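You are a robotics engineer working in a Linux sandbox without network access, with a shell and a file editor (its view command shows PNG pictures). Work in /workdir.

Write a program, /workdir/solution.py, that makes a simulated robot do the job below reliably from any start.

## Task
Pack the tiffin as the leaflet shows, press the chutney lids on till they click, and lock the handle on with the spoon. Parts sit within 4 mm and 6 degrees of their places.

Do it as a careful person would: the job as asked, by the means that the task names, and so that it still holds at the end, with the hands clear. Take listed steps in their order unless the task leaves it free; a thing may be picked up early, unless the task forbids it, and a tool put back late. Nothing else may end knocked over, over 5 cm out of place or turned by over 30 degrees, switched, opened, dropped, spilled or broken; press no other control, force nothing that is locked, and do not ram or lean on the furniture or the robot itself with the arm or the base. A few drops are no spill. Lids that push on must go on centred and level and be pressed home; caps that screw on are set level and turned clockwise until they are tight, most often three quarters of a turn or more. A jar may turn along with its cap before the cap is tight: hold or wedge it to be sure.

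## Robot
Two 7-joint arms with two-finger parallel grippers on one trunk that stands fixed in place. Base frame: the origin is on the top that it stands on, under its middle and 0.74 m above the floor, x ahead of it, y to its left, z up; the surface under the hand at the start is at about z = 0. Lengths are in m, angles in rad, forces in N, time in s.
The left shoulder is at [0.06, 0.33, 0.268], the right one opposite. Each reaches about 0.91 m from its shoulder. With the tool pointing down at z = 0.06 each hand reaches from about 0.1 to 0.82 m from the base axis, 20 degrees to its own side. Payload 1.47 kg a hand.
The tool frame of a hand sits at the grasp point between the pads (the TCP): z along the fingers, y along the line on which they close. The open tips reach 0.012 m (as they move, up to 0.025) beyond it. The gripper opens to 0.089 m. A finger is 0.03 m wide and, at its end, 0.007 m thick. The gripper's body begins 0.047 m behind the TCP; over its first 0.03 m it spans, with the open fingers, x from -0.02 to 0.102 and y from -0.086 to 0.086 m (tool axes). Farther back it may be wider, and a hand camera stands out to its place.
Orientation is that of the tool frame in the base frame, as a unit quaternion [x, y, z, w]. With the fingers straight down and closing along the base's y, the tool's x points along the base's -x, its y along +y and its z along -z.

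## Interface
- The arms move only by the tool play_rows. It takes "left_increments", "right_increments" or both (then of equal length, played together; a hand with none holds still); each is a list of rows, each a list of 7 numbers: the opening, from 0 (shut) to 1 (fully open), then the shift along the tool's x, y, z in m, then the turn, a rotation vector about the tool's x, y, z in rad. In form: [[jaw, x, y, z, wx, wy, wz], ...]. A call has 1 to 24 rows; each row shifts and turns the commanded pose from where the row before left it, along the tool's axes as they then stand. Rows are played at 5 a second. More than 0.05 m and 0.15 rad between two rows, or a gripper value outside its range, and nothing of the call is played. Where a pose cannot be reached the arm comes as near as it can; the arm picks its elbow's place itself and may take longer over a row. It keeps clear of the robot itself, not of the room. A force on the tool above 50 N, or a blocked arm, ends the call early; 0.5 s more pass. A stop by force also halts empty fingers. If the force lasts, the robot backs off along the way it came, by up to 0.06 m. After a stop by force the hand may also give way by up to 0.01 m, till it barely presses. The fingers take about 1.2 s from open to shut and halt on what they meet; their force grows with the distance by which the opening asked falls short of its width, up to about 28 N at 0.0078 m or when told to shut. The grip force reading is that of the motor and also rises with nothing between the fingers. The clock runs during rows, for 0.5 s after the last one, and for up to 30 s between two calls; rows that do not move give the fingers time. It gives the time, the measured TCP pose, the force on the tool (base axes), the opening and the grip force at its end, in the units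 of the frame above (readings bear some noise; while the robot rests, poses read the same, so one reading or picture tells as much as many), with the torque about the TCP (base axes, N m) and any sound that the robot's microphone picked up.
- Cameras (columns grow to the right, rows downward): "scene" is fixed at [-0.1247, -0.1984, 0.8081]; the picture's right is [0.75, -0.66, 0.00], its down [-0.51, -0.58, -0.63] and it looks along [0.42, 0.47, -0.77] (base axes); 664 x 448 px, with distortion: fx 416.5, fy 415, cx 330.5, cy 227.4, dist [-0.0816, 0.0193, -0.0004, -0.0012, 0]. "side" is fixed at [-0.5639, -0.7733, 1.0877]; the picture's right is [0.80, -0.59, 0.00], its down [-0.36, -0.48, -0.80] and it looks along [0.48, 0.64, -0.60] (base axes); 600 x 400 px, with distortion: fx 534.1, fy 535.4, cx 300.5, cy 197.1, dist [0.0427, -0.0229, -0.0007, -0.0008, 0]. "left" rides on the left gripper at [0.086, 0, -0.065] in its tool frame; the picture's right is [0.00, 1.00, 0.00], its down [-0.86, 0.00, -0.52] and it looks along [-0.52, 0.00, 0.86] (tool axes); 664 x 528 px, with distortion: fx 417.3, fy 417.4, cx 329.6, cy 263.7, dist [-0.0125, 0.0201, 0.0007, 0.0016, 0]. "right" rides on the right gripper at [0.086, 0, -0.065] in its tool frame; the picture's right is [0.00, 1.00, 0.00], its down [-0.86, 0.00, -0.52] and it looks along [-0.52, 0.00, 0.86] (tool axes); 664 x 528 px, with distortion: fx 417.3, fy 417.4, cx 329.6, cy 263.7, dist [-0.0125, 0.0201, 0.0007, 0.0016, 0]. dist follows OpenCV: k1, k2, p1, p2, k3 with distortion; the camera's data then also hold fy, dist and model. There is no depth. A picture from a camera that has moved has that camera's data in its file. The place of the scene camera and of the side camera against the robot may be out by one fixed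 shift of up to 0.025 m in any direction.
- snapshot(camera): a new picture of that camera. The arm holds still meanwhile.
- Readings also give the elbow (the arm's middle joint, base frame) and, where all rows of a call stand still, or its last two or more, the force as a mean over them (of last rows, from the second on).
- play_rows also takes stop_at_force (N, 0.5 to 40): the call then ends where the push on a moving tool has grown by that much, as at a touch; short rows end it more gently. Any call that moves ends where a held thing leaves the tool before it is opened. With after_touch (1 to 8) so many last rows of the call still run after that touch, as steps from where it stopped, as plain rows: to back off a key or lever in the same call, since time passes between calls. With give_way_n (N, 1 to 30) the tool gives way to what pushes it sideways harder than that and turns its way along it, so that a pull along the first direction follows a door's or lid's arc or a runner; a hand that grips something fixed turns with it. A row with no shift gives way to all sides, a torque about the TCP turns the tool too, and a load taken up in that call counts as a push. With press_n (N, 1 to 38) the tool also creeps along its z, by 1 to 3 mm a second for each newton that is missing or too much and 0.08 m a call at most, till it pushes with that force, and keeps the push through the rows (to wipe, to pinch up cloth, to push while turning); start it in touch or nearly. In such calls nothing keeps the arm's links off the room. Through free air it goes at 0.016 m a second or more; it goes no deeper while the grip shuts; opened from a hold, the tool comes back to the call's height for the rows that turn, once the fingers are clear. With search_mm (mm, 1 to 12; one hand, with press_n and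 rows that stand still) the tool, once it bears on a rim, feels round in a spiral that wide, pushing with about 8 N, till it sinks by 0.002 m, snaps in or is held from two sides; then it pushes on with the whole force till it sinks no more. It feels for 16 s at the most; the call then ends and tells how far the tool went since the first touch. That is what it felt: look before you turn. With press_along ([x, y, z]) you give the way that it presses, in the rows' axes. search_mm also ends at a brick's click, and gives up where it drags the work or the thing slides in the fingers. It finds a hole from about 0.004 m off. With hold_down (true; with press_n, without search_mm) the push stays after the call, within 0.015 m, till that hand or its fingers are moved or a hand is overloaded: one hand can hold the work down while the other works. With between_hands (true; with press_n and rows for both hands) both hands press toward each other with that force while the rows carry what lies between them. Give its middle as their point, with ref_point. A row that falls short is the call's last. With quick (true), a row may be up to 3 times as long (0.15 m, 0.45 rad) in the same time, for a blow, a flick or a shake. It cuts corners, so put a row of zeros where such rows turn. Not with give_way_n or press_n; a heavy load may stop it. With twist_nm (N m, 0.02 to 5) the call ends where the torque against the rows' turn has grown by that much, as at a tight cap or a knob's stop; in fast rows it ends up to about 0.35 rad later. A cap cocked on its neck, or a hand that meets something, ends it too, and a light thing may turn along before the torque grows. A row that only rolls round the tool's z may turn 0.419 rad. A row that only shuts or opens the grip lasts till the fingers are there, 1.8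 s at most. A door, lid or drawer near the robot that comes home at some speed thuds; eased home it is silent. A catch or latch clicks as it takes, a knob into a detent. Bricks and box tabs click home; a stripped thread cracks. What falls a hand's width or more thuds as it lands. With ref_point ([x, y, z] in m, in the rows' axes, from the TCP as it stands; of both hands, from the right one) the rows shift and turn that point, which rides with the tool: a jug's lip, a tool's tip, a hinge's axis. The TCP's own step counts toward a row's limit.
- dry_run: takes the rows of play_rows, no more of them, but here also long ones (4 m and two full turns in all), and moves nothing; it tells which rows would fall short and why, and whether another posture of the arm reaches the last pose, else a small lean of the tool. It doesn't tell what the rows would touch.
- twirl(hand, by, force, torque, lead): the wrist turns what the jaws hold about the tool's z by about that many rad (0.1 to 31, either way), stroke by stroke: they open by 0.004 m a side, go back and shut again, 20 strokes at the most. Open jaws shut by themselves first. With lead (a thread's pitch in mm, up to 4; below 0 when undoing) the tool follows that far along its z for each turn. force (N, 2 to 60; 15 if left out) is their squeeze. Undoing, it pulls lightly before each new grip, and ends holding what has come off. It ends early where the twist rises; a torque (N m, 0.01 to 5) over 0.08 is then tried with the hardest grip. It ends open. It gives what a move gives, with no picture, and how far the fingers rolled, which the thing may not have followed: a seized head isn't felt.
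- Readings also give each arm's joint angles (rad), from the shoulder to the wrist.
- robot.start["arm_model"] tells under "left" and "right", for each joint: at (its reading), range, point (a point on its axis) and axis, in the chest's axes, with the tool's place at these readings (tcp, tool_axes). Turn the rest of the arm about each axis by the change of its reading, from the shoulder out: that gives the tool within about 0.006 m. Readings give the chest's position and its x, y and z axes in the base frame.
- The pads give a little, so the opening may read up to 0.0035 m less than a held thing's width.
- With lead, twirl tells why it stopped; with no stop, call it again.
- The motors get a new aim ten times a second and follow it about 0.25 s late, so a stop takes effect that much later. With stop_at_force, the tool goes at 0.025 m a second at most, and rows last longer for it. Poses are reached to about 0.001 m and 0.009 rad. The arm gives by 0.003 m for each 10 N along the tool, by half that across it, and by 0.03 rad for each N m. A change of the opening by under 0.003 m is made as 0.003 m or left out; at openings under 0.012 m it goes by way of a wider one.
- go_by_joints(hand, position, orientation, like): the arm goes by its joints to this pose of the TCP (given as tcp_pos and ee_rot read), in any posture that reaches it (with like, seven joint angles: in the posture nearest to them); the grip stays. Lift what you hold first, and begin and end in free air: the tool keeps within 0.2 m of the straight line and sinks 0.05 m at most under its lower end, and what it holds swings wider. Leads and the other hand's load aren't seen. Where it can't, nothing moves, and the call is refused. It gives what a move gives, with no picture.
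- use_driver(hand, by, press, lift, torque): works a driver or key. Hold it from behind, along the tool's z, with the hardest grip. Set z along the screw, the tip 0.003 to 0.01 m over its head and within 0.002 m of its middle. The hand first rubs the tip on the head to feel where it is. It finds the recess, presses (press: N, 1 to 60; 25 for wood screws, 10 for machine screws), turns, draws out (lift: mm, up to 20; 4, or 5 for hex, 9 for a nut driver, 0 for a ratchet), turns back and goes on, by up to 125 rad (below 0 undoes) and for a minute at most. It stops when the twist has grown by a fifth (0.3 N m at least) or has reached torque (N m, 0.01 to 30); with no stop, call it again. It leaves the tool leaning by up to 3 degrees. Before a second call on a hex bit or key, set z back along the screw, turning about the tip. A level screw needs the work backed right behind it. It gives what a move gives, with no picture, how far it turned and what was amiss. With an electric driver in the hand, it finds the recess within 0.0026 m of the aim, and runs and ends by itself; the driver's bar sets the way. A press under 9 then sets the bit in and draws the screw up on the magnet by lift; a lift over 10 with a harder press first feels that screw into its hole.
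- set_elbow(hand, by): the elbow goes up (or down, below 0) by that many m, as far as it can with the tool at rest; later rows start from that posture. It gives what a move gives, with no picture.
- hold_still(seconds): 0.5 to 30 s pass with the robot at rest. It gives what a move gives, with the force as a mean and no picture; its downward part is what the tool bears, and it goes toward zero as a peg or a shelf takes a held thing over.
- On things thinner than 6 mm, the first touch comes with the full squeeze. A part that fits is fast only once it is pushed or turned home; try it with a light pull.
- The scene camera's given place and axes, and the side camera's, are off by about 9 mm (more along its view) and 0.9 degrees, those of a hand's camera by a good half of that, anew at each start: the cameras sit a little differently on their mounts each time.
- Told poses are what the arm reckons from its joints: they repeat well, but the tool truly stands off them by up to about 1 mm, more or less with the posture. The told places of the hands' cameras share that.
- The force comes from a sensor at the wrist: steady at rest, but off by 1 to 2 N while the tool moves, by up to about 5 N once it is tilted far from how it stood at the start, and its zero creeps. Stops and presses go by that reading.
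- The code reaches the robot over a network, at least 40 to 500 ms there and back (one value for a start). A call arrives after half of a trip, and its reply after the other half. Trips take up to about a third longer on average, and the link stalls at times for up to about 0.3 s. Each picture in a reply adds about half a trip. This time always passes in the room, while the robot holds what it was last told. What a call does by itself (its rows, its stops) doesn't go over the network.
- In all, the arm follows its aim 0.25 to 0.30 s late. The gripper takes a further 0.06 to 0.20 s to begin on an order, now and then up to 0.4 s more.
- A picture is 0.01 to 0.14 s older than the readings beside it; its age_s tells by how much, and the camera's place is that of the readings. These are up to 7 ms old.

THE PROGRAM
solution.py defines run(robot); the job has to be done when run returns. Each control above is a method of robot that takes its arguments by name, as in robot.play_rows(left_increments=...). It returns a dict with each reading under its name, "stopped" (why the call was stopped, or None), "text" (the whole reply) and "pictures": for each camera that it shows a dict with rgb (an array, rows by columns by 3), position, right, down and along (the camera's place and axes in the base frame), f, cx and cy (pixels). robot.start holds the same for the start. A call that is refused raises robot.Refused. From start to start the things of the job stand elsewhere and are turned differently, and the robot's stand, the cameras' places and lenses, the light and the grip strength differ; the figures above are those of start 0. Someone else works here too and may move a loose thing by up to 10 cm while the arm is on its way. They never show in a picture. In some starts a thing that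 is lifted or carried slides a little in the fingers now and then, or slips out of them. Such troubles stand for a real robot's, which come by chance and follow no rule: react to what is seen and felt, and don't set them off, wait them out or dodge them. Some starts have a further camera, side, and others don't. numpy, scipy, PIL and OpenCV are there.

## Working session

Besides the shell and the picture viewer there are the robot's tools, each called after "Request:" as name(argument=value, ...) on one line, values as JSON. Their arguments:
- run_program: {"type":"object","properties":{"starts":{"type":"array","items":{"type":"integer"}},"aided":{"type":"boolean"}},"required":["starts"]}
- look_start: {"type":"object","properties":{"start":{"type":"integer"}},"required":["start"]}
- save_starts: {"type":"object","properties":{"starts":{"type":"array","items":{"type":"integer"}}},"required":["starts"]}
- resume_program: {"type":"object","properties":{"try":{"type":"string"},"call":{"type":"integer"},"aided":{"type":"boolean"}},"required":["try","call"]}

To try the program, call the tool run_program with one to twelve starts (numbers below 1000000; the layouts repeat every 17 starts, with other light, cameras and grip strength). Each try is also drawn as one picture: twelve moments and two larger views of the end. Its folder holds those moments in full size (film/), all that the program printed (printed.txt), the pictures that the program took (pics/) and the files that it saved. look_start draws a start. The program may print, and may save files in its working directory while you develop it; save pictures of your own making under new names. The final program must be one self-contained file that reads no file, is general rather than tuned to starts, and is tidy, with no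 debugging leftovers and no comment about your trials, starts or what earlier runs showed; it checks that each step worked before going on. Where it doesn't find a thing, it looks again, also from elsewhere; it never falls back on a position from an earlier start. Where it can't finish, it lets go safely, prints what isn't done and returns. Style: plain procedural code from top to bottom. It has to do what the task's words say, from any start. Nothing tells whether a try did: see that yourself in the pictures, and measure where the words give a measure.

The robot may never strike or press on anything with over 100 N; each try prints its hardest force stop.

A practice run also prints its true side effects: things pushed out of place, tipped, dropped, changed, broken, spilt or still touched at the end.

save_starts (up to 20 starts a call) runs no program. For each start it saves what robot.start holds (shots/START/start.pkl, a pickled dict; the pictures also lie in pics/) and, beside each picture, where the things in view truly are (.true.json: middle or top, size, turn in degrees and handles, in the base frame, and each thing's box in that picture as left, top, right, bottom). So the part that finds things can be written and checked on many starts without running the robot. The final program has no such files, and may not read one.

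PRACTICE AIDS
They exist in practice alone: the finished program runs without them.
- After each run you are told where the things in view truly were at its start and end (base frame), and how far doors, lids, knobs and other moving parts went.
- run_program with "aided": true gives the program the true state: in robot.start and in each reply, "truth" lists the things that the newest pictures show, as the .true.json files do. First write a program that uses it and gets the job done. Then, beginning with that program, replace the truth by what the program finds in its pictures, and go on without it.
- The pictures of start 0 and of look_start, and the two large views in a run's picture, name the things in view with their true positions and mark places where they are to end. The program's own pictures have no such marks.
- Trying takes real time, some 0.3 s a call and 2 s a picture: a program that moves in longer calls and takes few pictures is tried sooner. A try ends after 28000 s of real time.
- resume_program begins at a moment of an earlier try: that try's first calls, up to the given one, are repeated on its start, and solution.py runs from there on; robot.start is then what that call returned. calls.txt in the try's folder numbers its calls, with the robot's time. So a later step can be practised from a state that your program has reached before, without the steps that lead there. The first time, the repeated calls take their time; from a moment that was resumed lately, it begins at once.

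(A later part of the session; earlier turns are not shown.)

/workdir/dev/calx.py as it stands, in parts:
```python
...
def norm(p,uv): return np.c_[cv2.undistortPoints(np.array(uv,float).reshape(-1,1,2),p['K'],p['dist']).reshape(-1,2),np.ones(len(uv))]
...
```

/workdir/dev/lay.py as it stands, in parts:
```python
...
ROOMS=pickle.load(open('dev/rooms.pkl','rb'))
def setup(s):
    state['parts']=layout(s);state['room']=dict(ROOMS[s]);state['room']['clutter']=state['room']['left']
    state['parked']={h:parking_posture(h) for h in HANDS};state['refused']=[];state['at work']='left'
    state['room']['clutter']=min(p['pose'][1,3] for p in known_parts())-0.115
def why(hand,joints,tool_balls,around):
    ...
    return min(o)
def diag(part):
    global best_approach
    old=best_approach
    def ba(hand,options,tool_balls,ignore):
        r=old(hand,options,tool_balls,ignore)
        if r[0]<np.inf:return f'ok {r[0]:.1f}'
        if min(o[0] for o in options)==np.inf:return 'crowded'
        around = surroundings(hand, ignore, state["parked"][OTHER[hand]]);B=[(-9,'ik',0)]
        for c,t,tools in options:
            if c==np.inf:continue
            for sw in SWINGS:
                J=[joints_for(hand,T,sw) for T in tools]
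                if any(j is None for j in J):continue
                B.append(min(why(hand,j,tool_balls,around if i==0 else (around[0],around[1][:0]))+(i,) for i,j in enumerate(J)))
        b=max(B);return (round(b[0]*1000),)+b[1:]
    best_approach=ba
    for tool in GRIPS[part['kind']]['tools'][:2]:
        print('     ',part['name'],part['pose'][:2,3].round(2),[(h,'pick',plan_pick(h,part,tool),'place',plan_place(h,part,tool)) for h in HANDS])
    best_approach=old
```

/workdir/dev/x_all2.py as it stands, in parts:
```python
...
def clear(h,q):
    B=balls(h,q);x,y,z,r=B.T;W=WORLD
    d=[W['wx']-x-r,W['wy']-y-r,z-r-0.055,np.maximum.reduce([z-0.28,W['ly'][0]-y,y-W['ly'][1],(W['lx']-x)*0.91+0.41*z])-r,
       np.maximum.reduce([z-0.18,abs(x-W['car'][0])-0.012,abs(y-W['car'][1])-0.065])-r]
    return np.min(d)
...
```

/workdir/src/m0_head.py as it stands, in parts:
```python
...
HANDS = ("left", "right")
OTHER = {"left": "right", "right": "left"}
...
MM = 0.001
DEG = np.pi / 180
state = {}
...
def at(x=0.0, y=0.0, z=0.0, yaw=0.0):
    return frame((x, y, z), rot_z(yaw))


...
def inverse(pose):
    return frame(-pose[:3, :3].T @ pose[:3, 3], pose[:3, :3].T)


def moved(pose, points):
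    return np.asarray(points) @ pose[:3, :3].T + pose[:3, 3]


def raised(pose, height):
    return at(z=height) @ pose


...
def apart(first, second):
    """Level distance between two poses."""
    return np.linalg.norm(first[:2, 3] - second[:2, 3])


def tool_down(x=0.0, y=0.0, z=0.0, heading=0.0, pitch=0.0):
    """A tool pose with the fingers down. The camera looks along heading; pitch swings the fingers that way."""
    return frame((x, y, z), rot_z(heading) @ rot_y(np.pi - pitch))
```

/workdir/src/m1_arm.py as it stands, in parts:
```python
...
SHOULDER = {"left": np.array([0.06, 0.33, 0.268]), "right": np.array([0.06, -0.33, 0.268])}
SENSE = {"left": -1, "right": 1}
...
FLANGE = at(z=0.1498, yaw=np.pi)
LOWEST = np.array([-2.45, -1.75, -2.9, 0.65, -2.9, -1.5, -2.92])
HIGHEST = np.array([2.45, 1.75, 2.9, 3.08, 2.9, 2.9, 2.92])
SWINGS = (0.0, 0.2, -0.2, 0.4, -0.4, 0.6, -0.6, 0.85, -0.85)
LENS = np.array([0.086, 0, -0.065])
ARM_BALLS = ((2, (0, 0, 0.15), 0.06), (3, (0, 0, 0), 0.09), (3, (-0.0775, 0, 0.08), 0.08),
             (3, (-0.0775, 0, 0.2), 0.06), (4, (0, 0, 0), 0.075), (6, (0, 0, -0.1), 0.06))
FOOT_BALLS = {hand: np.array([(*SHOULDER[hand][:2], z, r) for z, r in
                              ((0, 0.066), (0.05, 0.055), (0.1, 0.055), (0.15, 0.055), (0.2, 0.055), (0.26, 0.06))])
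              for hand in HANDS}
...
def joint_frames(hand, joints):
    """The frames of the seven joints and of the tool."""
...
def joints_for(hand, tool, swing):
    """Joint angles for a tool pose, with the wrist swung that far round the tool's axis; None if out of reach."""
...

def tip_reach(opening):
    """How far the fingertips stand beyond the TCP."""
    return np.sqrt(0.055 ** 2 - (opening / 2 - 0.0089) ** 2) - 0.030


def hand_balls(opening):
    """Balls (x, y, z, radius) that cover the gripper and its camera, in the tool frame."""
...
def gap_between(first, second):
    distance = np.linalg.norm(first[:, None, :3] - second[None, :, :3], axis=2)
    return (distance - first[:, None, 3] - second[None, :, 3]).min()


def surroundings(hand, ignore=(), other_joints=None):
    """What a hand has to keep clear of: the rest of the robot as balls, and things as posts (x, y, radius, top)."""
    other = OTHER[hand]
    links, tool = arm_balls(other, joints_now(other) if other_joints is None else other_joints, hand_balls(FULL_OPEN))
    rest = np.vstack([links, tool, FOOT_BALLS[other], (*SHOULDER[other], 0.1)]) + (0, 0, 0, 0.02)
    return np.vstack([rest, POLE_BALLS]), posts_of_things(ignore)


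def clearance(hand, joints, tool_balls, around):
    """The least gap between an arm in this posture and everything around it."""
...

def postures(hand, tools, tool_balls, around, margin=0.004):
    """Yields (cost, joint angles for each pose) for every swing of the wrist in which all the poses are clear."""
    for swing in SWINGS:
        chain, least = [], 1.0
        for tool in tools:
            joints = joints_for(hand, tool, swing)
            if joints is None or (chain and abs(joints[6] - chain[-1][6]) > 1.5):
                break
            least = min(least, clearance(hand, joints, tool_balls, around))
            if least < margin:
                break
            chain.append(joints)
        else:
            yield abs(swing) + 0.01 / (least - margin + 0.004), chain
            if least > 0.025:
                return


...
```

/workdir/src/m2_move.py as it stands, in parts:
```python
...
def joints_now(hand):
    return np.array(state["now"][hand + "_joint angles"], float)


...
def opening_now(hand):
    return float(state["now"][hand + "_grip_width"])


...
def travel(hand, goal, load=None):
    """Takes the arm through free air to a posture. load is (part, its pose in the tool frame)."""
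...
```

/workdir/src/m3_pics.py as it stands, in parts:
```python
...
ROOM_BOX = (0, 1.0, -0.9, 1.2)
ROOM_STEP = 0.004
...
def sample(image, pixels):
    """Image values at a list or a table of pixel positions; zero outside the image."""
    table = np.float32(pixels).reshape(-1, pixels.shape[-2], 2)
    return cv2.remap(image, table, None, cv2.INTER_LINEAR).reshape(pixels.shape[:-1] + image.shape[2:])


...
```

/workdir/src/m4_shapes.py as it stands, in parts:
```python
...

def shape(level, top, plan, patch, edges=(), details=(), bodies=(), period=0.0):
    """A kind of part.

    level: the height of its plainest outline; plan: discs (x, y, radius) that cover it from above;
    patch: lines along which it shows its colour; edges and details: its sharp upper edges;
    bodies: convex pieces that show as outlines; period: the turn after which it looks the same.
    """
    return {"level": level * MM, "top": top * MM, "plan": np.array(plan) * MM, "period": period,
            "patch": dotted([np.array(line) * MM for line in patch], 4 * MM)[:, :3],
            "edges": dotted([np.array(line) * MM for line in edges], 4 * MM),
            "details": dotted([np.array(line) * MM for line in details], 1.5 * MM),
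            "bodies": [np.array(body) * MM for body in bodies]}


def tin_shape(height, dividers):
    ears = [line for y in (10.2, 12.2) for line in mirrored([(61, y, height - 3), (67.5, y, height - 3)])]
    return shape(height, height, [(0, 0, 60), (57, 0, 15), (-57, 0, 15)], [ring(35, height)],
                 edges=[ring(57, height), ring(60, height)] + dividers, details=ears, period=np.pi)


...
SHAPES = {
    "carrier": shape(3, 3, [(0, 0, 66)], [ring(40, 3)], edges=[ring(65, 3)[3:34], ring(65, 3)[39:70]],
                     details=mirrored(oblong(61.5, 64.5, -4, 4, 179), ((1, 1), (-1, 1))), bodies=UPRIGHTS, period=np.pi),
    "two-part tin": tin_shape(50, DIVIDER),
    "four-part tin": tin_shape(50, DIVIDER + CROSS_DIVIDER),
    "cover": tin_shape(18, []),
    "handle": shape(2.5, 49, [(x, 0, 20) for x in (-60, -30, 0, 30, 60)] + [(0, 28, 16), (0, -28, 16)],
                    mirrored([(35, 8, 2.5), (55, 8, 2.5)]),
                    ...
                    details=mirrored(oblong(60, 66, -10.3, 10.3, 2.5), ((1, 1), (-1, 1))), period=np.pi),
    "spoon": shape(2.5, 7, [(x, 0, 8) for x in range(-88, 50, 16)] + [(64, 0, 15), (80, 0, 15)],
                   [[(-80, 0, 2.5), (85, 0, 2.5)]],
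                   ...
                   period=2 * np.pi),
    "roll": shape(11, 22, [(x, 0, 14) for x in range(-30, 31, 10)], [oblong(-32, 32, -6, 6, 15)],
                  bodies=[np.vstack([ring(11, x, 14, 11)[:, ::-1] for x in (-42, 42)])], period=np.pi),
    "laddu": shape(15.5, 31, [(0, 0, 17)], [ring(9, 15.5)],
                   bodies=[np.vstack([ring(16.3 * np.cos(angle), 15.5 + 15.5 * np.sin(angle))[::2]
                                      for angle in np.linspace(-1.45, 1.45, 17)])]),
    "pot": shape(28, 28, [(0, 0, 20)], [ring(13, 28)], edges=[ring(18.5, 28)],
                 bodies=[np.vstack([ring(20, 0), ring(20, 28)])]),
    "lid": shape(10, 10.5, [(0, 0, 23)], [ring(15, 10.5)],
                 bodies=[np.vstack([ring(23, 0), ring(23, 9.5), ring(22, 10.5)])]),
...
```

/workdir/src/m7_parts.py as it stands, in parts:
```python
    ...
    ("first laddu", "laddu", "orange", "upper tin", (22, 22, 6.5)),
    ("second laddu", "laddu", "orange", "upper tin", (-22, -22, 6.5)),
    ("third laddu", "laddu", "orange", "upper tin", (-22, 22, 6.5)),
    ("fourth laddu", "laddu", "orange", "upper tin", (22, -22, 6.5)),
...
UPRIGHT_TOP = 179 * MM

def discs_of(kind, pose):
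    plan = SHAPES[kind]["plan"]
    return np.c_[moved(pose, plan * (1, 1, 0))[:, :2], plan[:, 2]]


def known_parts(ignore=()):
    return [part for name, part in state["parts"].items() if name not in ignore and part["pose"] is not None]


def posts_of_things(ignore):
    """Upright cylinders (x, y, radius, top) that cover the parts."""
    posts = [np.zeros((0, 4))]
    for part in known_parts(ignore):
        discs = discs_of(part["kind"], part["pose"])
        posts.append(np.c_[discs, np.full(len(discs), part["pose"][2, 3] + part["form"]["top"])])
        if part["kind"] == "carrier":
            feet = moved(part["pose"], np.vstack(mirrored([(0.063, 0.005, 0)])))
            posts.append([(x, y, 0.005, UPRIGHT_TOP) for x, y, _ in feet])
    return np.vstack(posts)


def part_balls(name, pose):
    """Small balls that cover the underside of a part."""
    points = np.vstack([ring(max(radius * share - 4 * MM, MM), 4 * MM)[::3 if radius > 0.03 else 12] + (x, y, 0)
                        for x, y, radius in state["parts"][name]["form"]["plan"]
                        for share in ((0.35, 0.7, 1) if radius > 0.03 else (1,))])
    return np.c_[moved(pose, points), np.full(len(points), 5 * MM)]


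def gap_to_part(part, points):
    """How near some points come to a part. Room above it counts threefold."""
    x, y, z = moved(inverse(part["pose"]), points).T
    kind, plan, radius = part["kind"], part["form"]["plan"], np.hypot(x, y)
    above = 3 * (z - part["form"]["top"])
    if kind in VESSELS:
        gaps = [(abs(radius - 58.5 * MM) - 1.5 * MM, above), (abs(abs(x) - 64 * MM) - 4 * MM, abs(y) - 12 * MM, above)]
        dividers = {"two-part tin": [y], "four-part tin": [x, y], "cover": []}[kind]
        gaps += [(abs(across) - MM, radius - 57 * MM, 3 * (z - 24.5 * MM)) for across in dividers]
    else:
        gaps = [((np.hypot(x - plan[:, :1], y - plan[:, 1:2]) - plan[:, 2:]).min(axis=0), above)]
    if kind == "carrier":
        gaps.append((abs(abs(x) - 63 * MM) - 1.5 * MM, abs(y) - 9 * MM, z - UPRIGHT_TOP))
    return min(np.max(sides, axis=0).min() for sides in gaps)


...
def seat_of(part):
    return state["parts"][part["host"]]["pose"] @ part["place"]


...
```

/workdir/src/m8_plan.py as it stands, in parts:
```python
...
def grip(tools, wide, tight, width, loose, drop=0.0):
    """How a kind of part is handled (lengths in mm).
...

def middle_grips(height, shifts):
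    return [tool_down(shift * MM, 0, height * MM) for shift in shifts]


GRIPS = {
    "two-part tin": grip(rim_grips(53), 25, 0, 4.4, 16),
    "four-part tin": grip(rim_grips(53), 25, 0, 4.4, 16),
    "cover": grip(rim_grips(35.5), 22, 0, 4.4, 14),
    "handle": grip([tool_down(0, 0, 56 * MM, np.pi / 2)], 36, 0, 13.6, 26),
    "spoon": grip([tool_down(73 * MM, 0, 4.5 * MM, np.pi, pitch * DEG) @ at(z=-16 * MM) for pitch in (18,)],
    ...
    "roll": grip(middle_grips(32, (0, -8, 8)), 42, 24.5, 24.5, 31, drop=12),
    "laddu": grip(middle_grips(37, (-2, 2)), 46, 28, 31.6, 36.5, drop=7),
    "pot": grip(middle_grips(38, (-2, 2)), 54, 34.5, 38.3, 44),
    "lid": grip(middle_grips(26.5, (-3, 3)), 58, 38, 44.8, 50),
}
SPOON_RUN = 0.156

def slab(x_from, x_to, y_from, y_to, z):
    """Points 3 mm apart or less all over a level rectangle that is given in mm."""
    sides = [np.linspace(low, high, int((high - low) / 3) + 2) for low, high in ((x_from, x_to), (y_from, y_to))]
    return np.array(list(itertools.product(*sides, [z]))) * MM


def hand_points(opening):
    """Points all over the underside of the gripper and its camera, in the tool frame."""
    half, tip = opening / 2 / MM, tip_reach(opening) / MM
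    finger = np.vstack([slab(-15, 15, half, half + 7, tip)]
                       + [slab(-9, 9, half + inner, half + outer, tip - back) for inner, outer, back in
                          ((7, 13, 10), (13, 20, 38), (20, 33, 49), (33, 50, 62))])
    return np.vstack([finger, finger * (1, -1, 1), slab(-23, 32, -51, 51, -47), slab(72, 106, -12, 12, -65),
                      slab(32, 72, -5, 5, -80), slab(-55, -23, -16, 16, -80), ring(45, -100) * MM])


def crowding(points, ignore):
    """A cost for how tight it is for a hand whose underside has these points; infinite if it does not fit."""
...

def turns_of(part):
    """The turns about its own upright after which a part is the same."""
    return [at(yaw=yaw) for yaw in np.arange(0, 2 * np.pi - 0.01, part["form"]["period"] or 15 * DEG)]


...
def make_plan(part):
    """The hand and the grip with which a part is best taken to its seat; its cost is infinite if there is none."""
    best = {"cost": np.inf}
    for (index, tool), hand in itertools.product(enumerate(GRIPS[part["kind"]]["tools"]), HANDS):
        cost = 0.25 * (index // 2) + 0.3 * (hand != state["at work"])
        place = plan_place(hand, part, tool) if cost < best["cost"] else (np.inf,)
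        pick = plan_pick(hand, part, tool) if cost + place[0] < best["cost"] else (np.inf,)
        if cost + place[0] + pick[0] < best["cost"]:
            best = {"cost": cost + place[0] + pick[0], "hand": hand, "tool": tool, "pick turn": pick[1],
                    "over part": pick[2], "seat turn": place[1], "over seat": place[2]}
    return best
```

```bash
cd /workdir && python3 - <<'E'
p='src/m1_arm.py';s=open(p).read()
s=s.replace('''LOWEST = np.array([-2.45, -1.75, -2.9, 0.65, -2.9, -1.5, -2.92])
HIGHEST = np.array([2.45, 1.75, 2.9, 3.08, 2.9, 2.9, 2.92])
SWINGS = (0.0, 0.2, -0.2, 0.4, -0.4, 0.6, -0.6, 0.85, -0.85)
''','''LOWEST = np.array([-2.45, -1.75, -2.9, 0.65, -2.92, -1.5, -2.92])
HIGHEST = np.array([2.45, 1.75, 2.9, 3.08, 2.92, 2.9, 2.92])
# The swings of the wrist round the tool's axis: as it usually stands, and turned over one way or the other,
# which brings the hand close to its own shoulder.
WRISTS = ((0.0, 0.2, -0.2, 0.4, -0.4, 0.6, -0.6, 0.85, -0.85), (2.7, 2.5, 2.3), (-2.7, -2.5, -2.3))
''')
s=s.replace("(6, (0, 0, -0.1), 0.06))","(6, (0, 0, -0.1), 0.052))")
s=s.replace("(0.2, 0.055), (0.26, 0.06))","(0.2, 0.055), (0.27, 0.09))")
s=s.replace("(*SHOULDER[other], 0.1)]) + (0, 0, 0, 0.02)","(*SHOULDER[other], 0.1)]) + (0, 0, 0, 0.008)")
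s=s.replace('''def tip_reach(''','''def wrist_of(hand, joints):
    turn = SENSE[hand] * joints[4]
    return WRISTS[0 if abs(turn) < np.pi / 2 else 1 if turn < 0 else 2]


def tip_reach(''')
a=s.index('def postures(')
s=s[:a]+'''def postures(hand, wrist, tools, tool_balls, around, margin=0.004):
    """Yields (cost, joint angles at the first pose) for every swing of the wrist in which all the poses are clear."""
    for swing in wrist:
        chain, least = [], 1.0
        for tool in tools:
            joints = joints_for(hand, tool, swing)
            if joints is None or (chain and abs(joints[6] - chain[-1][6]) > 1.5):
                break
            least = min(least, clearance(hand, joints, tool_balls, around))
            if least < margin:
                break
            chain.append(joints)
        else:
            yield abs(swing - wrist[0]) + 0.01 / (least - margin + 0.004), chain[0]
            if least > 0.025:
                return


def best_posture(hand, wrist, tool, tool_balls, around, margin=0.004):
    found = postures(hand, wrist, [tool], tool_balls, around, margin)
    return min(found, key=lambda posture: posture[0], default=(0, None))[1]


def stretch_is_clear(hand, start, end, tool_balls, around):
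    """Whether the arm can go by its joints between two postures, steadily and no closer to things than at the ends."""
    first, middle, last = (joint_frames(hand, joints)[7] for joints in (start, (start + end) / 2, end))
    bulge = middle - (first + last) / 2
    if wrist_of(hand, start) == wrist_of(hand, end) and max(np.linalg.norm(bulge[:3, 2:], axis=0)) > 0.15:
        return False
    needed = min(0.012, *(clearance(hand, joints, tool_balls, around) - 0.002 for joints in (start, end)))
    count = int(np.abs(end - start) @ (0.5, 0.5, 0.3, 0.4, 0.2, 0.2, 0.12) / 0.02) + 2
    steps = sorted(np.linspace(0, 1, count + 1)[1:-1], key=lambda step: abs(step - 0.5))
    return all(clearance(hand, start + (end - start) * step, tool_balls, around) > needed for step in steps)


def routes(hand, goal, tool_balls, around):
    """Yields lists of postures that lead clear of everything from where the arm is to the goal."""
    start = joints_now(hand)
    ends = [(wrist_of(hand, joints), joint_frames(hand, joints)[7]) for joints in (start, goal)]
    over = {height: [[(wrist, raised(tool, height - tool[2, 3]))] * int(tool[2, 3] < height - 0.01) for wrist, tool in ends]
            for height in (0.14, 0.2, 0.25, 0.3, 0.35, 0.42)}
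    ways = [[]] + [way for first, last in over.values() for way in (first, last, first and last and first + last) if way]
    for height, distance, bearing in itertools.product((0.25, 0.3, 0.35), (0.33, 0.42, 0.25), (0, 0.5, -0.5, 0.9, -0.9)):
        x, y = SHOULDER[hand][:2] + distance * np.array([np.cos(bearing), np.sin(bearing)])
        heading = bearing + np.pi - SENSE[hand] * (start[6] + goal[6]) / 2
        middle = [(wrist, tool_down(x, y, height, heading + wrist[0])) for wrist in dict(ends)]
        ways.append(over[height][0] + middle + over[height][1])
    for way in ways:
        chain = [start] + [best_posture(hand, wrist, tool, tool_balls, around) for wrist, tool in way] + [goal]
        if all(joints is not None for joints in chain) and \\
                all(stretch_is_clear(hand, a, b, tool_balls, around) for a, b in zip(chain, chain[1:])):
            yield [joints for a, b in zip(chain, chain[1:])
                   for joints in np.linspace(a, b, 2 if wrist_of(hand, a) == wrist_of(hand, b) else 4)[1:]]
'''
open(p,'w').write(s)
p='src/m6_look.py';s=open(p).read()
s=s.replace('''    for tool in tools:
        found = best_posture(hand, [tool], hand_balls(opening_now(hand)), surroundings(hand), margin=0.012)
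        if found and travel(hand, found[1][0]):
''','''    around, wrists = surroundings(hand), dict.fromkeys([wrist_of(hand, joints_now(hand)), WRISTS[0]])
    for wrist, tool in itertools.product(wrists, tools):
        joints = best_posture(hand, wrist, tool, hand_balls(opening_now(hand)), around, margin=0.012)
        if joints is not None and travel(hand, joints):
''')
open(p,'w').write(s)
p='src/m7_parts.py';s=open(p).read()
s=s.replace('''    else:
        gaps = [((np.hypot''','''    elif kind == "laddu":
        gaps = [(np.hypot(radius, np.maximum(z - 15.5 * MM, 0)) - 16.4 * MM,)]
    else:
        gaps = [((np.hypot''')
s=s.replace('''    ("second laddu", "laddu", "orange", "upper tin", (-22, -22, 6.5)),
    ("third laddu", "laddu", "orange", "upper tin", (-22, 22, 6.5)),''','''    ("second laddu", "laddu", "orange", "upper tin", (-22, -22, 6.5)),
    ("third laddu", "laddu", "orange", "upper tin", (-22, 22, 6.5)),''')
open(p,'w').write(s)
p='src/m8_plan.py';s=open(p).read()
s=s.replace('''    finger = np.vstack([slab(-15, 15, half, half + 7, tip)]
                       + [slab(-9, 9, half + inner, half + outer, tip - back) for inner, outer, back in
                          ((7, 13, 10), (13, 20, 38), (20, 33, 49), (33, 50, 62))])
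''','''    links = slab(-9, 9, half + 14, half + 50, tip)
    links[:, 2] -= np.interp(links[:, 1] / MM - half, (13, 19.5, 33, 50), (33, 43, 55, 72)) * MM
    finger = np.vstack([slab(-15, 15, half, half + 7, tip), slab(-9, 9, half + 7, half + 13, tip - 10), links])
''')
s=s.replace("middle_grips(37, (-2, 2)), 46, 28, 31.6, 36.5","middle_grips(37, (8, -8, 10, -10)), 46, 28, 31.6, 35.5")
s=s.replace("SPOON_RUN = 0.156","SPOON_RUN = 0.152")
a=s.index('def turns_of(')
s=s[:a]+'''def turns_of(part, step):
    """The turns about its own upright after which a part is the same; a round part turns in steps."""
    return [at(yaw=yaw) for yaw in np.arange(0, 2 * np.pi - 0.01, part["form"]["period"] or step)]


def way_in(part, seat, final):
    """The poses of a part from where it sets out for a seat to where it is let go."""
    if not final:
        return [raised(seat, 0.06), seat]
    if part["kind"] == "spoon":
        return [seat @ at(SPOON_RUN + 0.004, 0, 0.03), seat @ at(SPOON_RUN), seat]
    return [raised(seat, UPRIGHT_TOP + 0.012 - seat[2, 3]), raised(seat, GRIPS[part["kind"]]["drop"])]


def pick_options(part, tool):
    """Ways (cost, turn of the part, tool poses) to take a part with a grip."""
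    points, options = hand_points(GRIPS[part["kind"]]["wide"]), []
    for turn in turns_of(part, 15 * DEG):
        low = part["pose"] @ turn @ tool
        cost = crowding(moved(low, points), (part["name"],))
        options.append((cost, turn, [raised(low, 0.06), low]))
        options.append((cost + 0.5, turn, [raised(low, max(0.06, UPRIGHT_TOP + 0.012 - part["pose"][2, 3])), low]))
    return options


def place_options(part, tool, seat, final):
    """Ways (cost, turn of the seat, tool poses) to set a part down with a grip."""
    points, options = hand_points(GRIPS[part["kind"]]["loose"]), []
    for turn in turns_of(part, (3 if final else 15) * DEG):
        tools = [pose @ tool for pose in way_in(part, seat @ turn, final)]
        cost = 0 if part["kind"] == "spoon" else crowding(moved(tools[-1], points), (part["name"],))
        options.append((cost, turn, tools))
    return options


def best_approach(hand, wrist, options, tool_balls, ignore, limit):
    """The cheapest option that an arm can do for less than limit: (cost, turn, first posture)."""
    around = surroundings(hand, ignore, state["parked"][OTHER[hand]])
    best = (np.inf, None, None)
    for cost, turn, tools in sorted(options, key=lambda option: option[0]):
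        if cost >= min(limit, best[0]):
            break
        for effort, joints in postures(hand, wrist, tools, tool_balls, (around[0], around[1][:0])):
            refused = any(np.abs(joints - other).max() < 0.15 for other in state["refused"])
            if cost + effort < best[0] and not refused and clearance(hand, joints, tool_balls, around) > 4 * MM:
                best = (cost + effort, turn, joints)
    return best


def make_plan(part, seat, final=True):
    """The hand and the grip with which a part is best taken to a seat; the cost is infinite if there is none."""
    style, name, best = GRIPS[part["kind"]], part["name"], {"cost": np.inf}
    for index, tool in enumerate(style["tools"]):
        picks, places = pick_options(part, tool), place_options(part, tool, seat, final)
        laden = np.vstack([hand_balls(style["width"]), part_balls(name, inverse(tool))])
        for wrist, hand in itertools.product(WRISTS, HANDS):
            cost = 0.25 * (index // 2) + 0.3 * (hand != state["at work"]) + 0.8 * (wrist != WRISTS[0])
            place = best_approach(hand, wrist, places, laden, (name,), best["cost"] - cost)
            pick = best_approach(hand, wrist, picks, hand_balls(style["wide"]), (), min(99, best["cost"]) - cost - place[0])
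            if cost + place[0] + pick[0] < best["cost"]:
                best = {"cost": cost + place[0] + pick[0], "hand": hand, "tool": tool, "pick turn": pick[1],
                        "over part": pick[2], "seat turn": place[1], "over seat": place[2], "spot": None if final else seat}
    return best
'''
open(p,'w').write(s)
E
python3 - <<'E'
s=open('/workdir/dev/lay.py').read()
s=s.replace("min(p['pose'][1,3] for p in known_parts())-0.115","(lambda q:(q[:,1]-q[:,2]).min())(posts_of_things(()))-0.13")
s=s[:s.index('def diag')]+'''def diag(part):
    def ba(hand,wrist,options,tool_balls,ignore):
        r=best_approach(hand,wrist,options,tool_balls,ignore,99)
        if r[0]<np.inf:return f'ok{r[0]:.1f}'
        if min(o[0] for o in options)==np.inf:return 'crowded'
        around = surroundings(hand, ignore, state["parked"][OTHER[hand]]);B=[(-9,'ik',0)]
        for c,t,tools in options:
            if c==np.inf:continue
            for sw in wrist:
                J=[joints_for(hand,T,sw) for T in tools]
                if any(j is None for j in J):continue
                B.append(min(why(hand,j,tool_balls,around if i==0 else (around[0],around[1][:0]))+(i,) for i,j in enumerate(J)))
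        b=max(B);return 'ik' if b[0]==-9 else f'{b[1]}#{b[2]}@{b[3]}:{b[0]*1000:.0f}'
    st=GRIPS[part['kind']]
    for tool in st['tools'][:1]:
        picks, places = pick_options(part, tool), place_options(part, tool, seat_of(part), True)
        laden = np.vstack([hand_balls(st["width"]), part_balls(part['name'], inverse(tool))])
        print('     ',part['name'],part['pose'][:2,3].round(2),' | '.join(f"{h[0]}{i} {ba(h,w,picks,hand_balls(st['wide']),())}>{ba(h,w,places,laden,(part['name'],))}" for h in HANDS for i,w in enumerate(WRISTS)))
'''
open('/workdir/dev/lay.py','w').write(s)
E
cat > /tmp/t3.py <<'E'
exec(open('dev/lay.py').read())
for s in sorted(ROOMS):
    setup(s);P=state['parts'];t=time.time();out=[]
    c=[];ALL=P;state['parts']={n:P[n] for n in('carrier','spoon')}
    for k in range(2):
        P['carrier']['pose']=P['carrier']['pose']@at(yaw=np.pi);c.append(make_plan(P['spoon'],seat_of(P['spoon']))['cost'])
    for k in range(2*(min(c)==np.inf)):
        P['carrier']['pose']=P['carrier']['pose']@at(yaw=np.pi);diag(P['spoon'])
    state['parts']=P
    if c[0]<c[1]:P['carrier']['pose']=P['carrier']['pose']@at(yaw=np.pi)
    for n,p in list(P.items())[1:]:
        if p['pose'] is not None:
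            pl=make_plan(p,seat_of(p));w='' if pl['cost']==np.inf else ['','+','-'][WRISTS.index(wrist_of(pl['hand'],pl['over part']))]
            out.append(f"{n.split()[-1][:3]}:{pl.get('hand','-')[0]}{w}{pl['cost']:.1f}");state['at work']=pl.get('hand')
            if pl['cost']==np.inf:diag(p)
        p['pose']=seat_of(p);p['packed']=True
    print(s,np.round(c,1),' '.join(out),round(time.time()-t))
E
python3 /tmp/t3.py v | sed "s/'//g"
```

```text
      red lid [0.63 0.04] l0 front#24@0:3>ik | l1 ik>ok1.2 | l2 ik>ok1.2 | r0 front#24@1:3>ik | r1 ik>ik | r2 ik>ik
      spoon [0.45 0.13] l0 ok0.3>posts#28@0:-5 | l1 ok0.4>posts#28@0:-5 | l2 ok0.3>ik | r0 ok0.3>ik | r1 ok0.3>ik | r2 ok0.3>ik
0 [0.4 0.5] tin:l0.7 rol:l+5.8 rol:l4.5 tin:l0.6 pot:l+2.1 pot:l2.2 lid:-inf lid:l1.7 tin:l0.6 lad:l2.0 lad:l1.9 lad:l3.5 lad:l3.0 cov:l1.1 han:l0.8 spo:-inf 6
      spoon [0.43 0.  ] l0 ok1.5>posts#28@0:-5 | l1 ik>ik | l2 ik>posts#28@0:-5 | r0 ok2.3>posts#28@0:-5 | r1 ok2.9>posts#28@0:-5 | r2 ok1.5>posts#28@0:-5
1 [1.7 1.6] tin:l0.7 rol:r2.8 rol:l+5.3 tin:l0.7 pot:l1.5 pot:r3.6 lid:r1.4 tin:l1.0 lad:l2.1 lad:l2.7 lad:l3.1 lad:l3.5 cov:l1.1 han:l0.8 spo:-inf 5
      spoon [ 0.45 -0.11] l0 ik>pole#0@0:-5 | l1 ik>ik | l2 ik>pole#0@1:-26 | r0 ok1.9>pole#0@1:-48 | r1 clutter#4@1:-4>ik | r2 ok1.5>other#0@2:-51
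      spoon [ 0.45 -0.11] l0 ik>ok0.2 | l1 ik>ik | l2 ik>ik | r0 ok1.9>ik | r1 clutter#4@1:-4>ik | r2 ok1.5>ik
      spoon [ 0.45 -0.11] l0 ik>posts#28@0:-5 | l1 ik>ik | l2 ik>ik | r0 ok1.9>ik | r1 clutter#4@1:-4>ik | r2 ok1.5>ik
2 [inf inf] tin:l1.2 rol:r2.6 rol:r3.8 tin:l0.9 pot:r2.0 pot:r1.7 lid:r1.3 tin:l1.0 lad:l1.8 lad:l1.6 lad:l3.0 lad:l2.8 cov:l1.0 han:l0.7 spo:-inf 5
      red pot [ 0.08 -0.2 ] l0 other#0@1:-29>ok0.7 | l1 other#0@1:-124>ok0.7 | l2 other#0@1:-95>ok0.7 | r0 ik>ok0.7 | r1 foot#0@0:-2>ok0.7 | r2 foot#0@0:-2>ok0.7
      spoon [ 0.49 -0.24] l0 ik>ik | l1 ik>ik | l2 ik>ik | r0 ok0.5>posts#28@0:-5 | r1 clutter#4@1:-8>posts#28@0:-5 | r2 ok0.4>posts#28@0:-5
3 [inf 0.9] tin:l0.7 rol:l2.2 rol:l3.8 tin:l+1.7 pot:-inf pot:r1.4 lid:r3.1 tin:l0.9 lad:l1.9 lad:l2.5 lad:l2.9 lad:r3.5 cov:r1.0 han:r0.6 spo:-inf 6
      spoon [ 0.46 -0.13] l0 ik>posts#28@0:-5 | l1 ik>ik | l2 ik>posts#28@0:-5 | r0 ok0.4>posts#28@0:-5 | r1 ok0.5>ik | r2 ok0.4>ik
4 [inf 0.9] tin:l0.8 rol:l2.6 rol:l3.9 tin:l+1.7 pot:r1.6 pot:r1.2 lid:r1.3 tin:l1.2 lad:l2.2 lad:l2.2 lad:r3.3 lad:r3.0 cov:r1.2 han:r0.7 spo:-inf 5
      spoon [ 0.49 -0.27] l0 ik>posts#28@0:-5 | l1 ik>ik | l2 ik>ik | r0 ok0.8>posts#28@0:-5 | r1 clutter#4@1:-7>posts#28@0:-5 | r2 ok0.8>posts#28@0:-5
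6 [inf 1.2] tin:l0.6 rol:l2.2 rol:l3.9 tin:l1.1 pot:l1.1 pot:l1.5 lid:r1.5 tin:l0.9 lad:l2.0 lad:l2.2 lad:l2.9 lad:l3.0 cov:l1.4 han:l0.7 spo:-inf 5
      spoon [ 0.43 -0.18] l0 ik>ok1.0 | l1 ik>ik | l2 ik>ik | r0 ok1.2>ik | r1 clutter#4@1:-9>ik | r2 ok1.0>ik
      spoon [ 0.43 -0.18] l0 ik>ok1.0 | l1 ik>pole#0@0:-66 | l2 ik>pole#0@1:-23 | r0 ok1.2>pole#0@0:-60 | r1 clutter#4@1:-9>ik | r2 ok1.0>other#0@0:-8
      spoon [ 0.43 -0.18] l0 ik>posts#28@0:-5 | l1 ik>pole#0@0:-66 | l2 ik>pole#0@1:-23 | r0 ok1.2>pole#0@0:-60 | r1 clutter#4@1:-9>ik | r2 ok1.0>other#0@0:-8
8 [inf inf] tin:r0.9 rol:r2.2 rol:r3.7 tin:l0.9 pot:l1.2 pot:l1.1 lid:r1.5 tin:l1.1 lad:l1.9 lad:l1.9 lad:l2.9 lad:l2.9 cov:l1.0 han:l0.6 spo:-inf 5
      spoon [ 0.5  -0.14] l0 ik>posts#28@0:-5 | l1 ik>ik | l2 ik>ik | r0 ok0.6>posts#28@0:-5 | r1 ok1.7>ik | r2 ok0.5>ik
9 [1.1 inf] tin:r1.0 rol:r2.2 rol:r3.8 tin:l1.7 pot:l1.2 pot:l1.0 lid:r1.6 tin:l0.9 lad:l1.9 lad:l2.3 lad:l3.0 lad:l3.2 cov:l1.0 han:l0.6 spo:-inf 5
      spoon [ 0.46 -0.22] l0 ik>posts#28@0:-5 | l1 ik>ik | l2 ik>ik | r0 ok0.4>posts#28@0:-5 | r1 ok0.6>posts#28@0:-5 | r2 ok0.3>ik
11 [inf 0.8] tin:r1.0 rol:r2.2 rol:r3.8 tin:l1.1 pot:r2.1 pot:r-2.0 lid:r+2.2 tin:l0.9 lad:l1.9 lad:l2.1 lad:l3.0 lad:l3.0 cov:l1.0 han:l0.7 spo:-inf 6
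      green pot [ 0.58 -0.1 ] l0 leaf1#23@1:2>ok0.7 | l1 ik>ok0.7 | l2 ik>ok0.7 | r0 leaf1#23@1:2>ok0.8 | r1 ik>ik | r2 ik>ik
      spoon [ 0.4  -0.08] l0 ok0.3>posts#28@0:-5 | l1 ik>ik | l2 ik>pole#0@1:-47 | r0 ok0.4>pole#0@0:-40 | r1 ok0.3>ik | r2 ok0.3>other#0@2:-59
13 [inf 0.8] tin:l0.8 rol:l2.2 rol:l3.9 tin:l0.6 pot:l1.5 pot:-inf lid:l1.6 tin:l0.6 lad:l1.9 lad:l1.9 lad:l2.9 lad:l2.9 cov:l1.0 han:l0.7 spo:-inf 6
      spoon [ 0.5  -0.21] l0 ik>foot#0@0:-9 | l1 ik>left#1@0:-124 | l2 ik>foot#0@0:-9 | r0 ok0.4>other#0@0:-27 | r1 ok0.6>ik | r2 ok0.4>ik
      spoon [ 0.5  -0.21] l0 ik>other#0@0:-43 | l1 ik>ik | l2 ik>ik | r0 ok0.4>ik | r1 ok0.6>foot#0@0:-25 | r2 ok0.4>foot#0@0:-25
      spoon [ 0.5  -0.21] l0 ik>other#0@0:-43 | l1 ik>ik | l2 ik>ik | r0 ok0.4>ik | r1 ok0.6>foot#0@0:-25 | r2 ok0.4>foot#0@0:-25
14 [inf inf] tin:l1.0 rol:l2.5 rol:r4.4 tin:l1.2 pot:r1.3 pot:r1.1 lid:r1.2 tin:l1.2 lad:l2.3 lad:l2.8 lad:r3.3 lad:r3.0 cov:r1.1 han:r0.7 spo:-inf 6
      red pot [0.63 0.06] l0 leaf1#12@1:-5>ok1.6 | l1 ik>ok1.0 | l2 ik>ok1.0 | r0 leaf1#12@0:-5>ok1.4 | r1 ik>ik | r2 ik>ik
      spoon [0.5  0.08] l0 ok0.6>posts#28@0:-5 | l1 ik>ik | l2 ik>posts#28@0:-5 | r0 ok1.0>posts#28@0:-5 | r1 ok0.6>posts#28@0:-5 | r2 ok0.6>posts#28@0:-5
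15 [0.7 2.9] tin:l0.7 rol:r2.8 rol:r4.6 tin:l1.0 pot:-inf pot:r2.2 lid:r1.6 tin:l1.0 lad:l2.1 lad:l3.6 lad:l3.1 lad:l3.5 cov:l1.1 han:l0.8 spo:-inf 7
      spoon [ 0.51 -0.22] l0 ik>posts#28@0:-5 | l1 ik>ik | l2 ik>ik | r0 ok0.9>posts#28@0:-5 | r1 clutter#4@1:-7>posts#28@0:-5 | r2 ok0.8>posts#28@0:-5
16 [inf 1.5] tin:l0.9 rol:l2.4 rol:l4.4 tin:l1.0 pot:l1.8 pot:r2.1 lid:r1.3 tin:l1.4 lad:l2.2 lad:l3.1 lad:r3.3 lad:r3.4 cov:r1.2 han:r0.7 spo:-inf 6
```

```bash
cd /workdir && python3 - <<'E'
p='src/m1_arm.py';s=open(p).read()
s=s.replace("(0.27, 0.09))","(0.27, 0.07))").replace("-2.9, 0.65,","-2.9, 0.6,")
open(p,'w').write(s)
p='src/m4_shapes.py';s=open(p).read()
s=s.replace("def shape(level, top, plan,","def shape(level, plan,").replace('"top": top * MM, ','"top": plan[0][3] * MM, ').replace("plan: discs (x, y, radius) that cover it from above;","plan: upright cylinders (x, y, radius, top) that cover it;")
s=s.replace("shape(height, height, [(0, 0, 60), (57, 0, 15), (-57, 0, 15)],","shape(height, [(0, 0, 60, height), (57, 0, 15, height), (-57, 0, 15, height)],")
s=s.replace("shape(3, 3, [(0, 0, 66)],","shape(3, [(0, 0, 66, 3)],")
s=s.replace("shape(2.5, 49, [(x, 0, 20) for x in (-60, -30, 0, 30, 60)] + [(0, 28, 16), (0, -28, 16)],","shape(2.5, [(0, y, 16, 50) for y in (-28, -9, 9, 28)] + [(x, 0, 20, 3) for x in (-60, -30, 30, 60)],")
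s=s.replace("shape(2.5, 7, [(x, 0, 8) for x in range(-88, 50, 16)] + [(64, 0, 15), (80, 0, 15)],","shape(2.5, [(x, 0, 8, 7) for x in range(-88, 50, 16)] + [(64, 0, 15, 7), (80, 0, 15, 7)],")
s=s.replace("shape(11, 22, [(x, 0, 14) for","shape(11, [(x, 0, 14, 22) for")
s=s.replace("shape(15.5, 31, [(0, 0, 17)]","shape(15.5, [(0, 0, 17, 31)]")
s=s.replace("shape(28, 28, [(0, 0, 20)]","shape(28, [(0, 0, 20, 28)]")
s=s.replace("shape(10, 10.5, [(0, 0, 23)]","shape(10, [(0, 0, 23, 10.5)]")
open(p,'w').write(s)
p='src/m7_parts.py';s=open(p).read()
s=s.replace('''def discs_of(kind, pose):
    plan = SHAPES[kind]["plan"]
    return np.c_[moved(pose, plan * (1, 1, 0))[:, :2], plan[:, 2]]
''','''def posts_of(kind, pose):
    """Upright cylinders (x, y, radius, top) that cover a part."""
    plan = SHAPES[kind]["plan"]
    if kind == "carrier":
        plan = np.vstack([plan, list(itertools.product((0.063, -0.063), (0.005, -0.005), [0.005], [UPRIGHT_TOP]))])
    return np.insert(moved(pose, plan[:, [0, 1, 3]]), 2, plan[:, 2], axis=1)
''')
a=s.index('def posts_of_things');b=s.index('def part_balls')
s=s[:a]+'''def posts_of_things(ignore):
    return np.vstack([np.zeros((0, 4))] + [posts_of(part["kind"], part["pose"]) for part in known_parts(ignore)])


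'''+s[b:]
s=s.replace("for x, y, radius in state","for x, y, radius, _ in state")
s=s.replace("gaps = [((np.hypot(x - plan[:, :1], y - plan[:, 1:2]) - plan[:, 2:]).min(axis=0), above)]","gaps = [(np.hypot(x - post[0], y - post[1]) - post[2], 3 * (z - post[3])) for post in plan]")
s=s.replace("discs_of","posts_of")
s=s.replace('''        discs = posts_of(other["kind"], other["pose"])
        reach = mine[:, None, 2] + discs[:, 2] - np.linalg.norm(mine[:, None, :2] - discs[:, :2], axis=2)''','''        posts = posts_of(other["kind"], other["pose"])
        reach = mine[:, None, 2] + posts[:, 2] - np.linalg.norm(mine[:, None, :2] - posts[:, :2], axis=2)''')
open(p,'w').write(s)
p='src/m8_plan.py';s=open(p).read()
s=s.replace('''    finger = np.vstack([slab(-15, 15, half, half + 7, tip), slab(-9, 9, half + 7, half + 13, tip - 10), links])
''','''    corners = np.array(list(itertools.product((-15, 15), [half + 7], tip - np.arange(0, 45, 3)))) * MM
    finger = np.vstack([slab(-15, 15, half, half + 7, tip), slab(-9, 9, half + 7, half + 13, tip - 10), corners, links])
''')
s=s.replace('''def middle_grips(height, shifts):
    return [tool_down(shift * MM, 0, height * MM) for shift in shifts]
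''','''def middle_grips(height, shifts, pitch=0):
    """Grips across a part's middle, shifted along the pads, and pitched about the fingertips."""
    return [tool_down(0, 0, (height - 24) * MM, 0, pitch * DEG) @ at(shift * MM, 0, -24 * MM) for shift in shifts]
''')
s=s.replace('middle_grips(38, (-2, 2))','middle_grips(38, (-2, 2)) + middle_grips(39, (-5, 0), 12)')
s=s.replace('middle_grips(26.5, (-3, 3))','middle_grips(26.5, (-3, 3)) + middle_grips(27, (-7, -3), 12)')
s=s.replace("seat @ at(SPOON_RUN + 0.004, 0, 0.03)","seat @ at(SPOON_RUN + 0.004, 0, 0.015)")
s+='''

def plan_relay(part):
    """A plan that sets a part down on a free spot from which it can be taken to its seat."""
    room, middle = state["room"], state["parts"]["carrier"]["pose"]
    free = np.float32(ndimage.distance_transform_edt(room["bare"]) * ROOM_STEP)
    spots = [at(x, y, 0, yaw) for x in np.arange(0.2, 0.5, 0.04) for y in np.arange(-0.2, 0.45, 0.04)
             for yaw in np.arange(0, part["form"]["period"] + 0.01, np.pi / 4)]
    others = posts_of_things((part["name"],)) * (1, 1, 1, 0)
    for spot in sorted(spots, key=lambda spot: apart(spot, at(0.4, middle[1, 3] / 2))):
        posts = posts_of(part["kind"], spot) * (1, 1, 1, 0)
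        gap = min((sample(free, (posts[:, :2] - ROOM_BOX[::2]) / ROOM_STEP) - posts[:, 2]).min(),
                  gap_between(posts[:, [0, 1, 3, 2]], others[:, [0, 1, 3, 2]]))
        if gap > 0.015 and apart(spot, part["pose"]) > 0.03 and make_plan(dict(part, pose=spot), seat_of(part))["cost"] < np.inf:
            plan = make_plan(part, spot, final=False)
            if plan["cost"] < np.inf:
                return plan
    return {"cost": np.inf}
'''
open(p,'w').write(s)
s=open('/tmp/t3.py').read()
s=s.replace("if pl['cost']==np.inf:diag(p)","if pl['cost']==np.inf:diag(p);r=plan_relay(p);print('       relay',r['cost'],r.get('hand'),r.get('spot',np.eye(4))[:2,3])")
s=s.replace("range(2*(min(c)==np.inf))","range(0)")
open('/tmp/t3.py','w').write(s)
E
python3 /tmp/t3.py v | sed "s/'//g"
```

```text
      red lid [0.63 0.04] l0 front#24@0:-2>ik | l1 ik>foot#0@0:-1 | l2 ik>foot#0@0:-1 | r0 front#24@0:-2>ik | r1 ik>ik | r2 ik>ik
       relay 1.951251167965598 right [0.4  0.24]
0 [0.4 0.5] tin:l0.6 rol:l+5.0 rol:l+4.7 tin:l0.6 pot:l+2.0 pot:l2.2 lid:-inf lid:l1.7 tin:l0.6 lad:l2.0 lad:l1.9 lad:l3.3 lad:l2.9 cov:l1.1 han:l0.7 spo:l0.4 12
1 [1.6 1.6] tin:l0.7 rol:r2.9 rol:l+5.1 tin:l0.7 pot:l1.5 pot:r3.6 lid:r1.4 tin:l0.9 lad:l2.1 lad:l2.6 lad:l3.0 lad:l3.3 cov:l1.1 han:l0.7 spo:l1.6 9
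      spoon [ 0.45 -0.11] l0 ik>ok0.2 | l1 ik>ik | l2 ik>ik | r0 ok1.9>ik | r1 clutter#4@1:-4>ik | r2 ok1.5>ik
       relay 2.2985277808766953 right [0.36 0.2 ]
2 [inf inf] tin:l1.2 rol:r2.7 rol:r3.9 tin:l0.9 pot:r2.0 pot:r1.7 lid:r1.3 tin:l1.0 lad:l1.8 lad:l1.6 lad:l3.0 lad:l2.8 cov:l1.1 han:l0.6 spo:-inf 8
3 [inf 0.9] tin:l0.7 rol:l2.3 rol:l3.9 tin:l+1.7 pot:r+3.1 pot:r1.1 lid:r2.1 tin:l0.9 lad:l1.9 lad:l2.5 lad:l2.9 lad:r3.5 cov:r1.1 han:r0.6 spo:r0.6 9
4 [inf 0.9] tin:l0.8 rol:r2.7 rol:r4.0 tin:l+2.0 pot:r1.6 pot:r1.2 lid:r1.3 tin:l1.2 lad:l2.3 lad:l2.2 lad:r3.3 lad:r3.0 cov:r1.3 han:r0.7 spo:r0.6 8
6 [inf 1.2] tin:l0.6 rol:l2.3 rol:l4.0 tin:l1.1 pot:l1.1 pot:l1.5 lid:r1.5 tin:l0.9 lad:l2.0 lad:l2.3 lad:l3.0 lad:l3.0 cov:l1.5 han:l0.7 spo:r1.2 8
8 [2.5 inf] tin:r0.9 rol:r2.2 rol:r3.8 tin:l0.9 pot:l1.2 pot:l1.1 lid:r1.5 tin:l1.1 lad:l1.9 lad:l1.9 lad:l3.0 lad:l2.9 cov:l1.0 han:l0.6 spo:r2.5 8
9 [1.1 inf] tin:r1.0 rol:r2.3 rol:r3.9 tin:l1.7 pot:l1.2 pot:l1.0 lid:r1.6 tin:l0.9 lad:l1.9 lad:l2.3 lad:l3.0 lad:l3.2 cov:l1.1 han:l0.6 spo:r1.1 8
11 [inf 0.7] tin:r1.0 rol:r2.2 rol:r3.8 tin:l1.1 pot:r2.2 pot:r1.9 lid:l2.0 tin:l0.6 lad:l1.9 lad:l2.1 lad:l3.0 lad:l3.0 cov:l1.1 han:l0.7 spo:r0.7 9
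13 [inf 0.8] tin:l0.8 rol:l2.3 rol:l4.1 tin:l0.6 pot:l1.5 pot:r3.0 lid:r1.3 tin:l0.9 lad:l1.9 lad:l1.9 lad:l2.9 lad:l2.9 cov:l1.1 han:l0.6 spo:l0.8 9
      spoon [ 0.5  -0.21] l0 ik>other#0@0:-44 | l1 ik>ik | l2 ik>ik | r0 ok0.4>ik | r1 ok0.6>foot#0@0:-6 | r2 ok0.4>foot#0@0:-6
       relay inf None [0. 0.]
14 [inf inf] tin:l1.0 rol:l2.7 rol:r4.5 tin:l1.2 pot:r1.3 pot:r1.1 lid:r1.2 tin:l1.2 lad:l2.3 lad:l2.8 lad:r3.3 lad:r3.1 cov:r1.2 han:r0.7 spo:-inf 8
15 [0.7 1. ] tin:l0.7 rol:r3.0 rol:r4.8 tin:l0.9 pot:l4.1 pot:l-1.9 lid:l1.7 tin:l0.7 lad:l2.1 lad:l3.3 lad:l3.0 lad:l3.4 cov:l1.1 han:l0.7 spo:l0.7 8
16 [inf 1.4] tin:l0.9 rol:l2.6 rol:l4.6 tin:l1.0 pot:l1.8 pot:r2.1 lid:r1.3 tin:l1.4 lad:l2.2 lad:l3.2 lad:r3.3 lad:r3.4 cov:r1.2 han:r0.7 spo:r1.1 7
```

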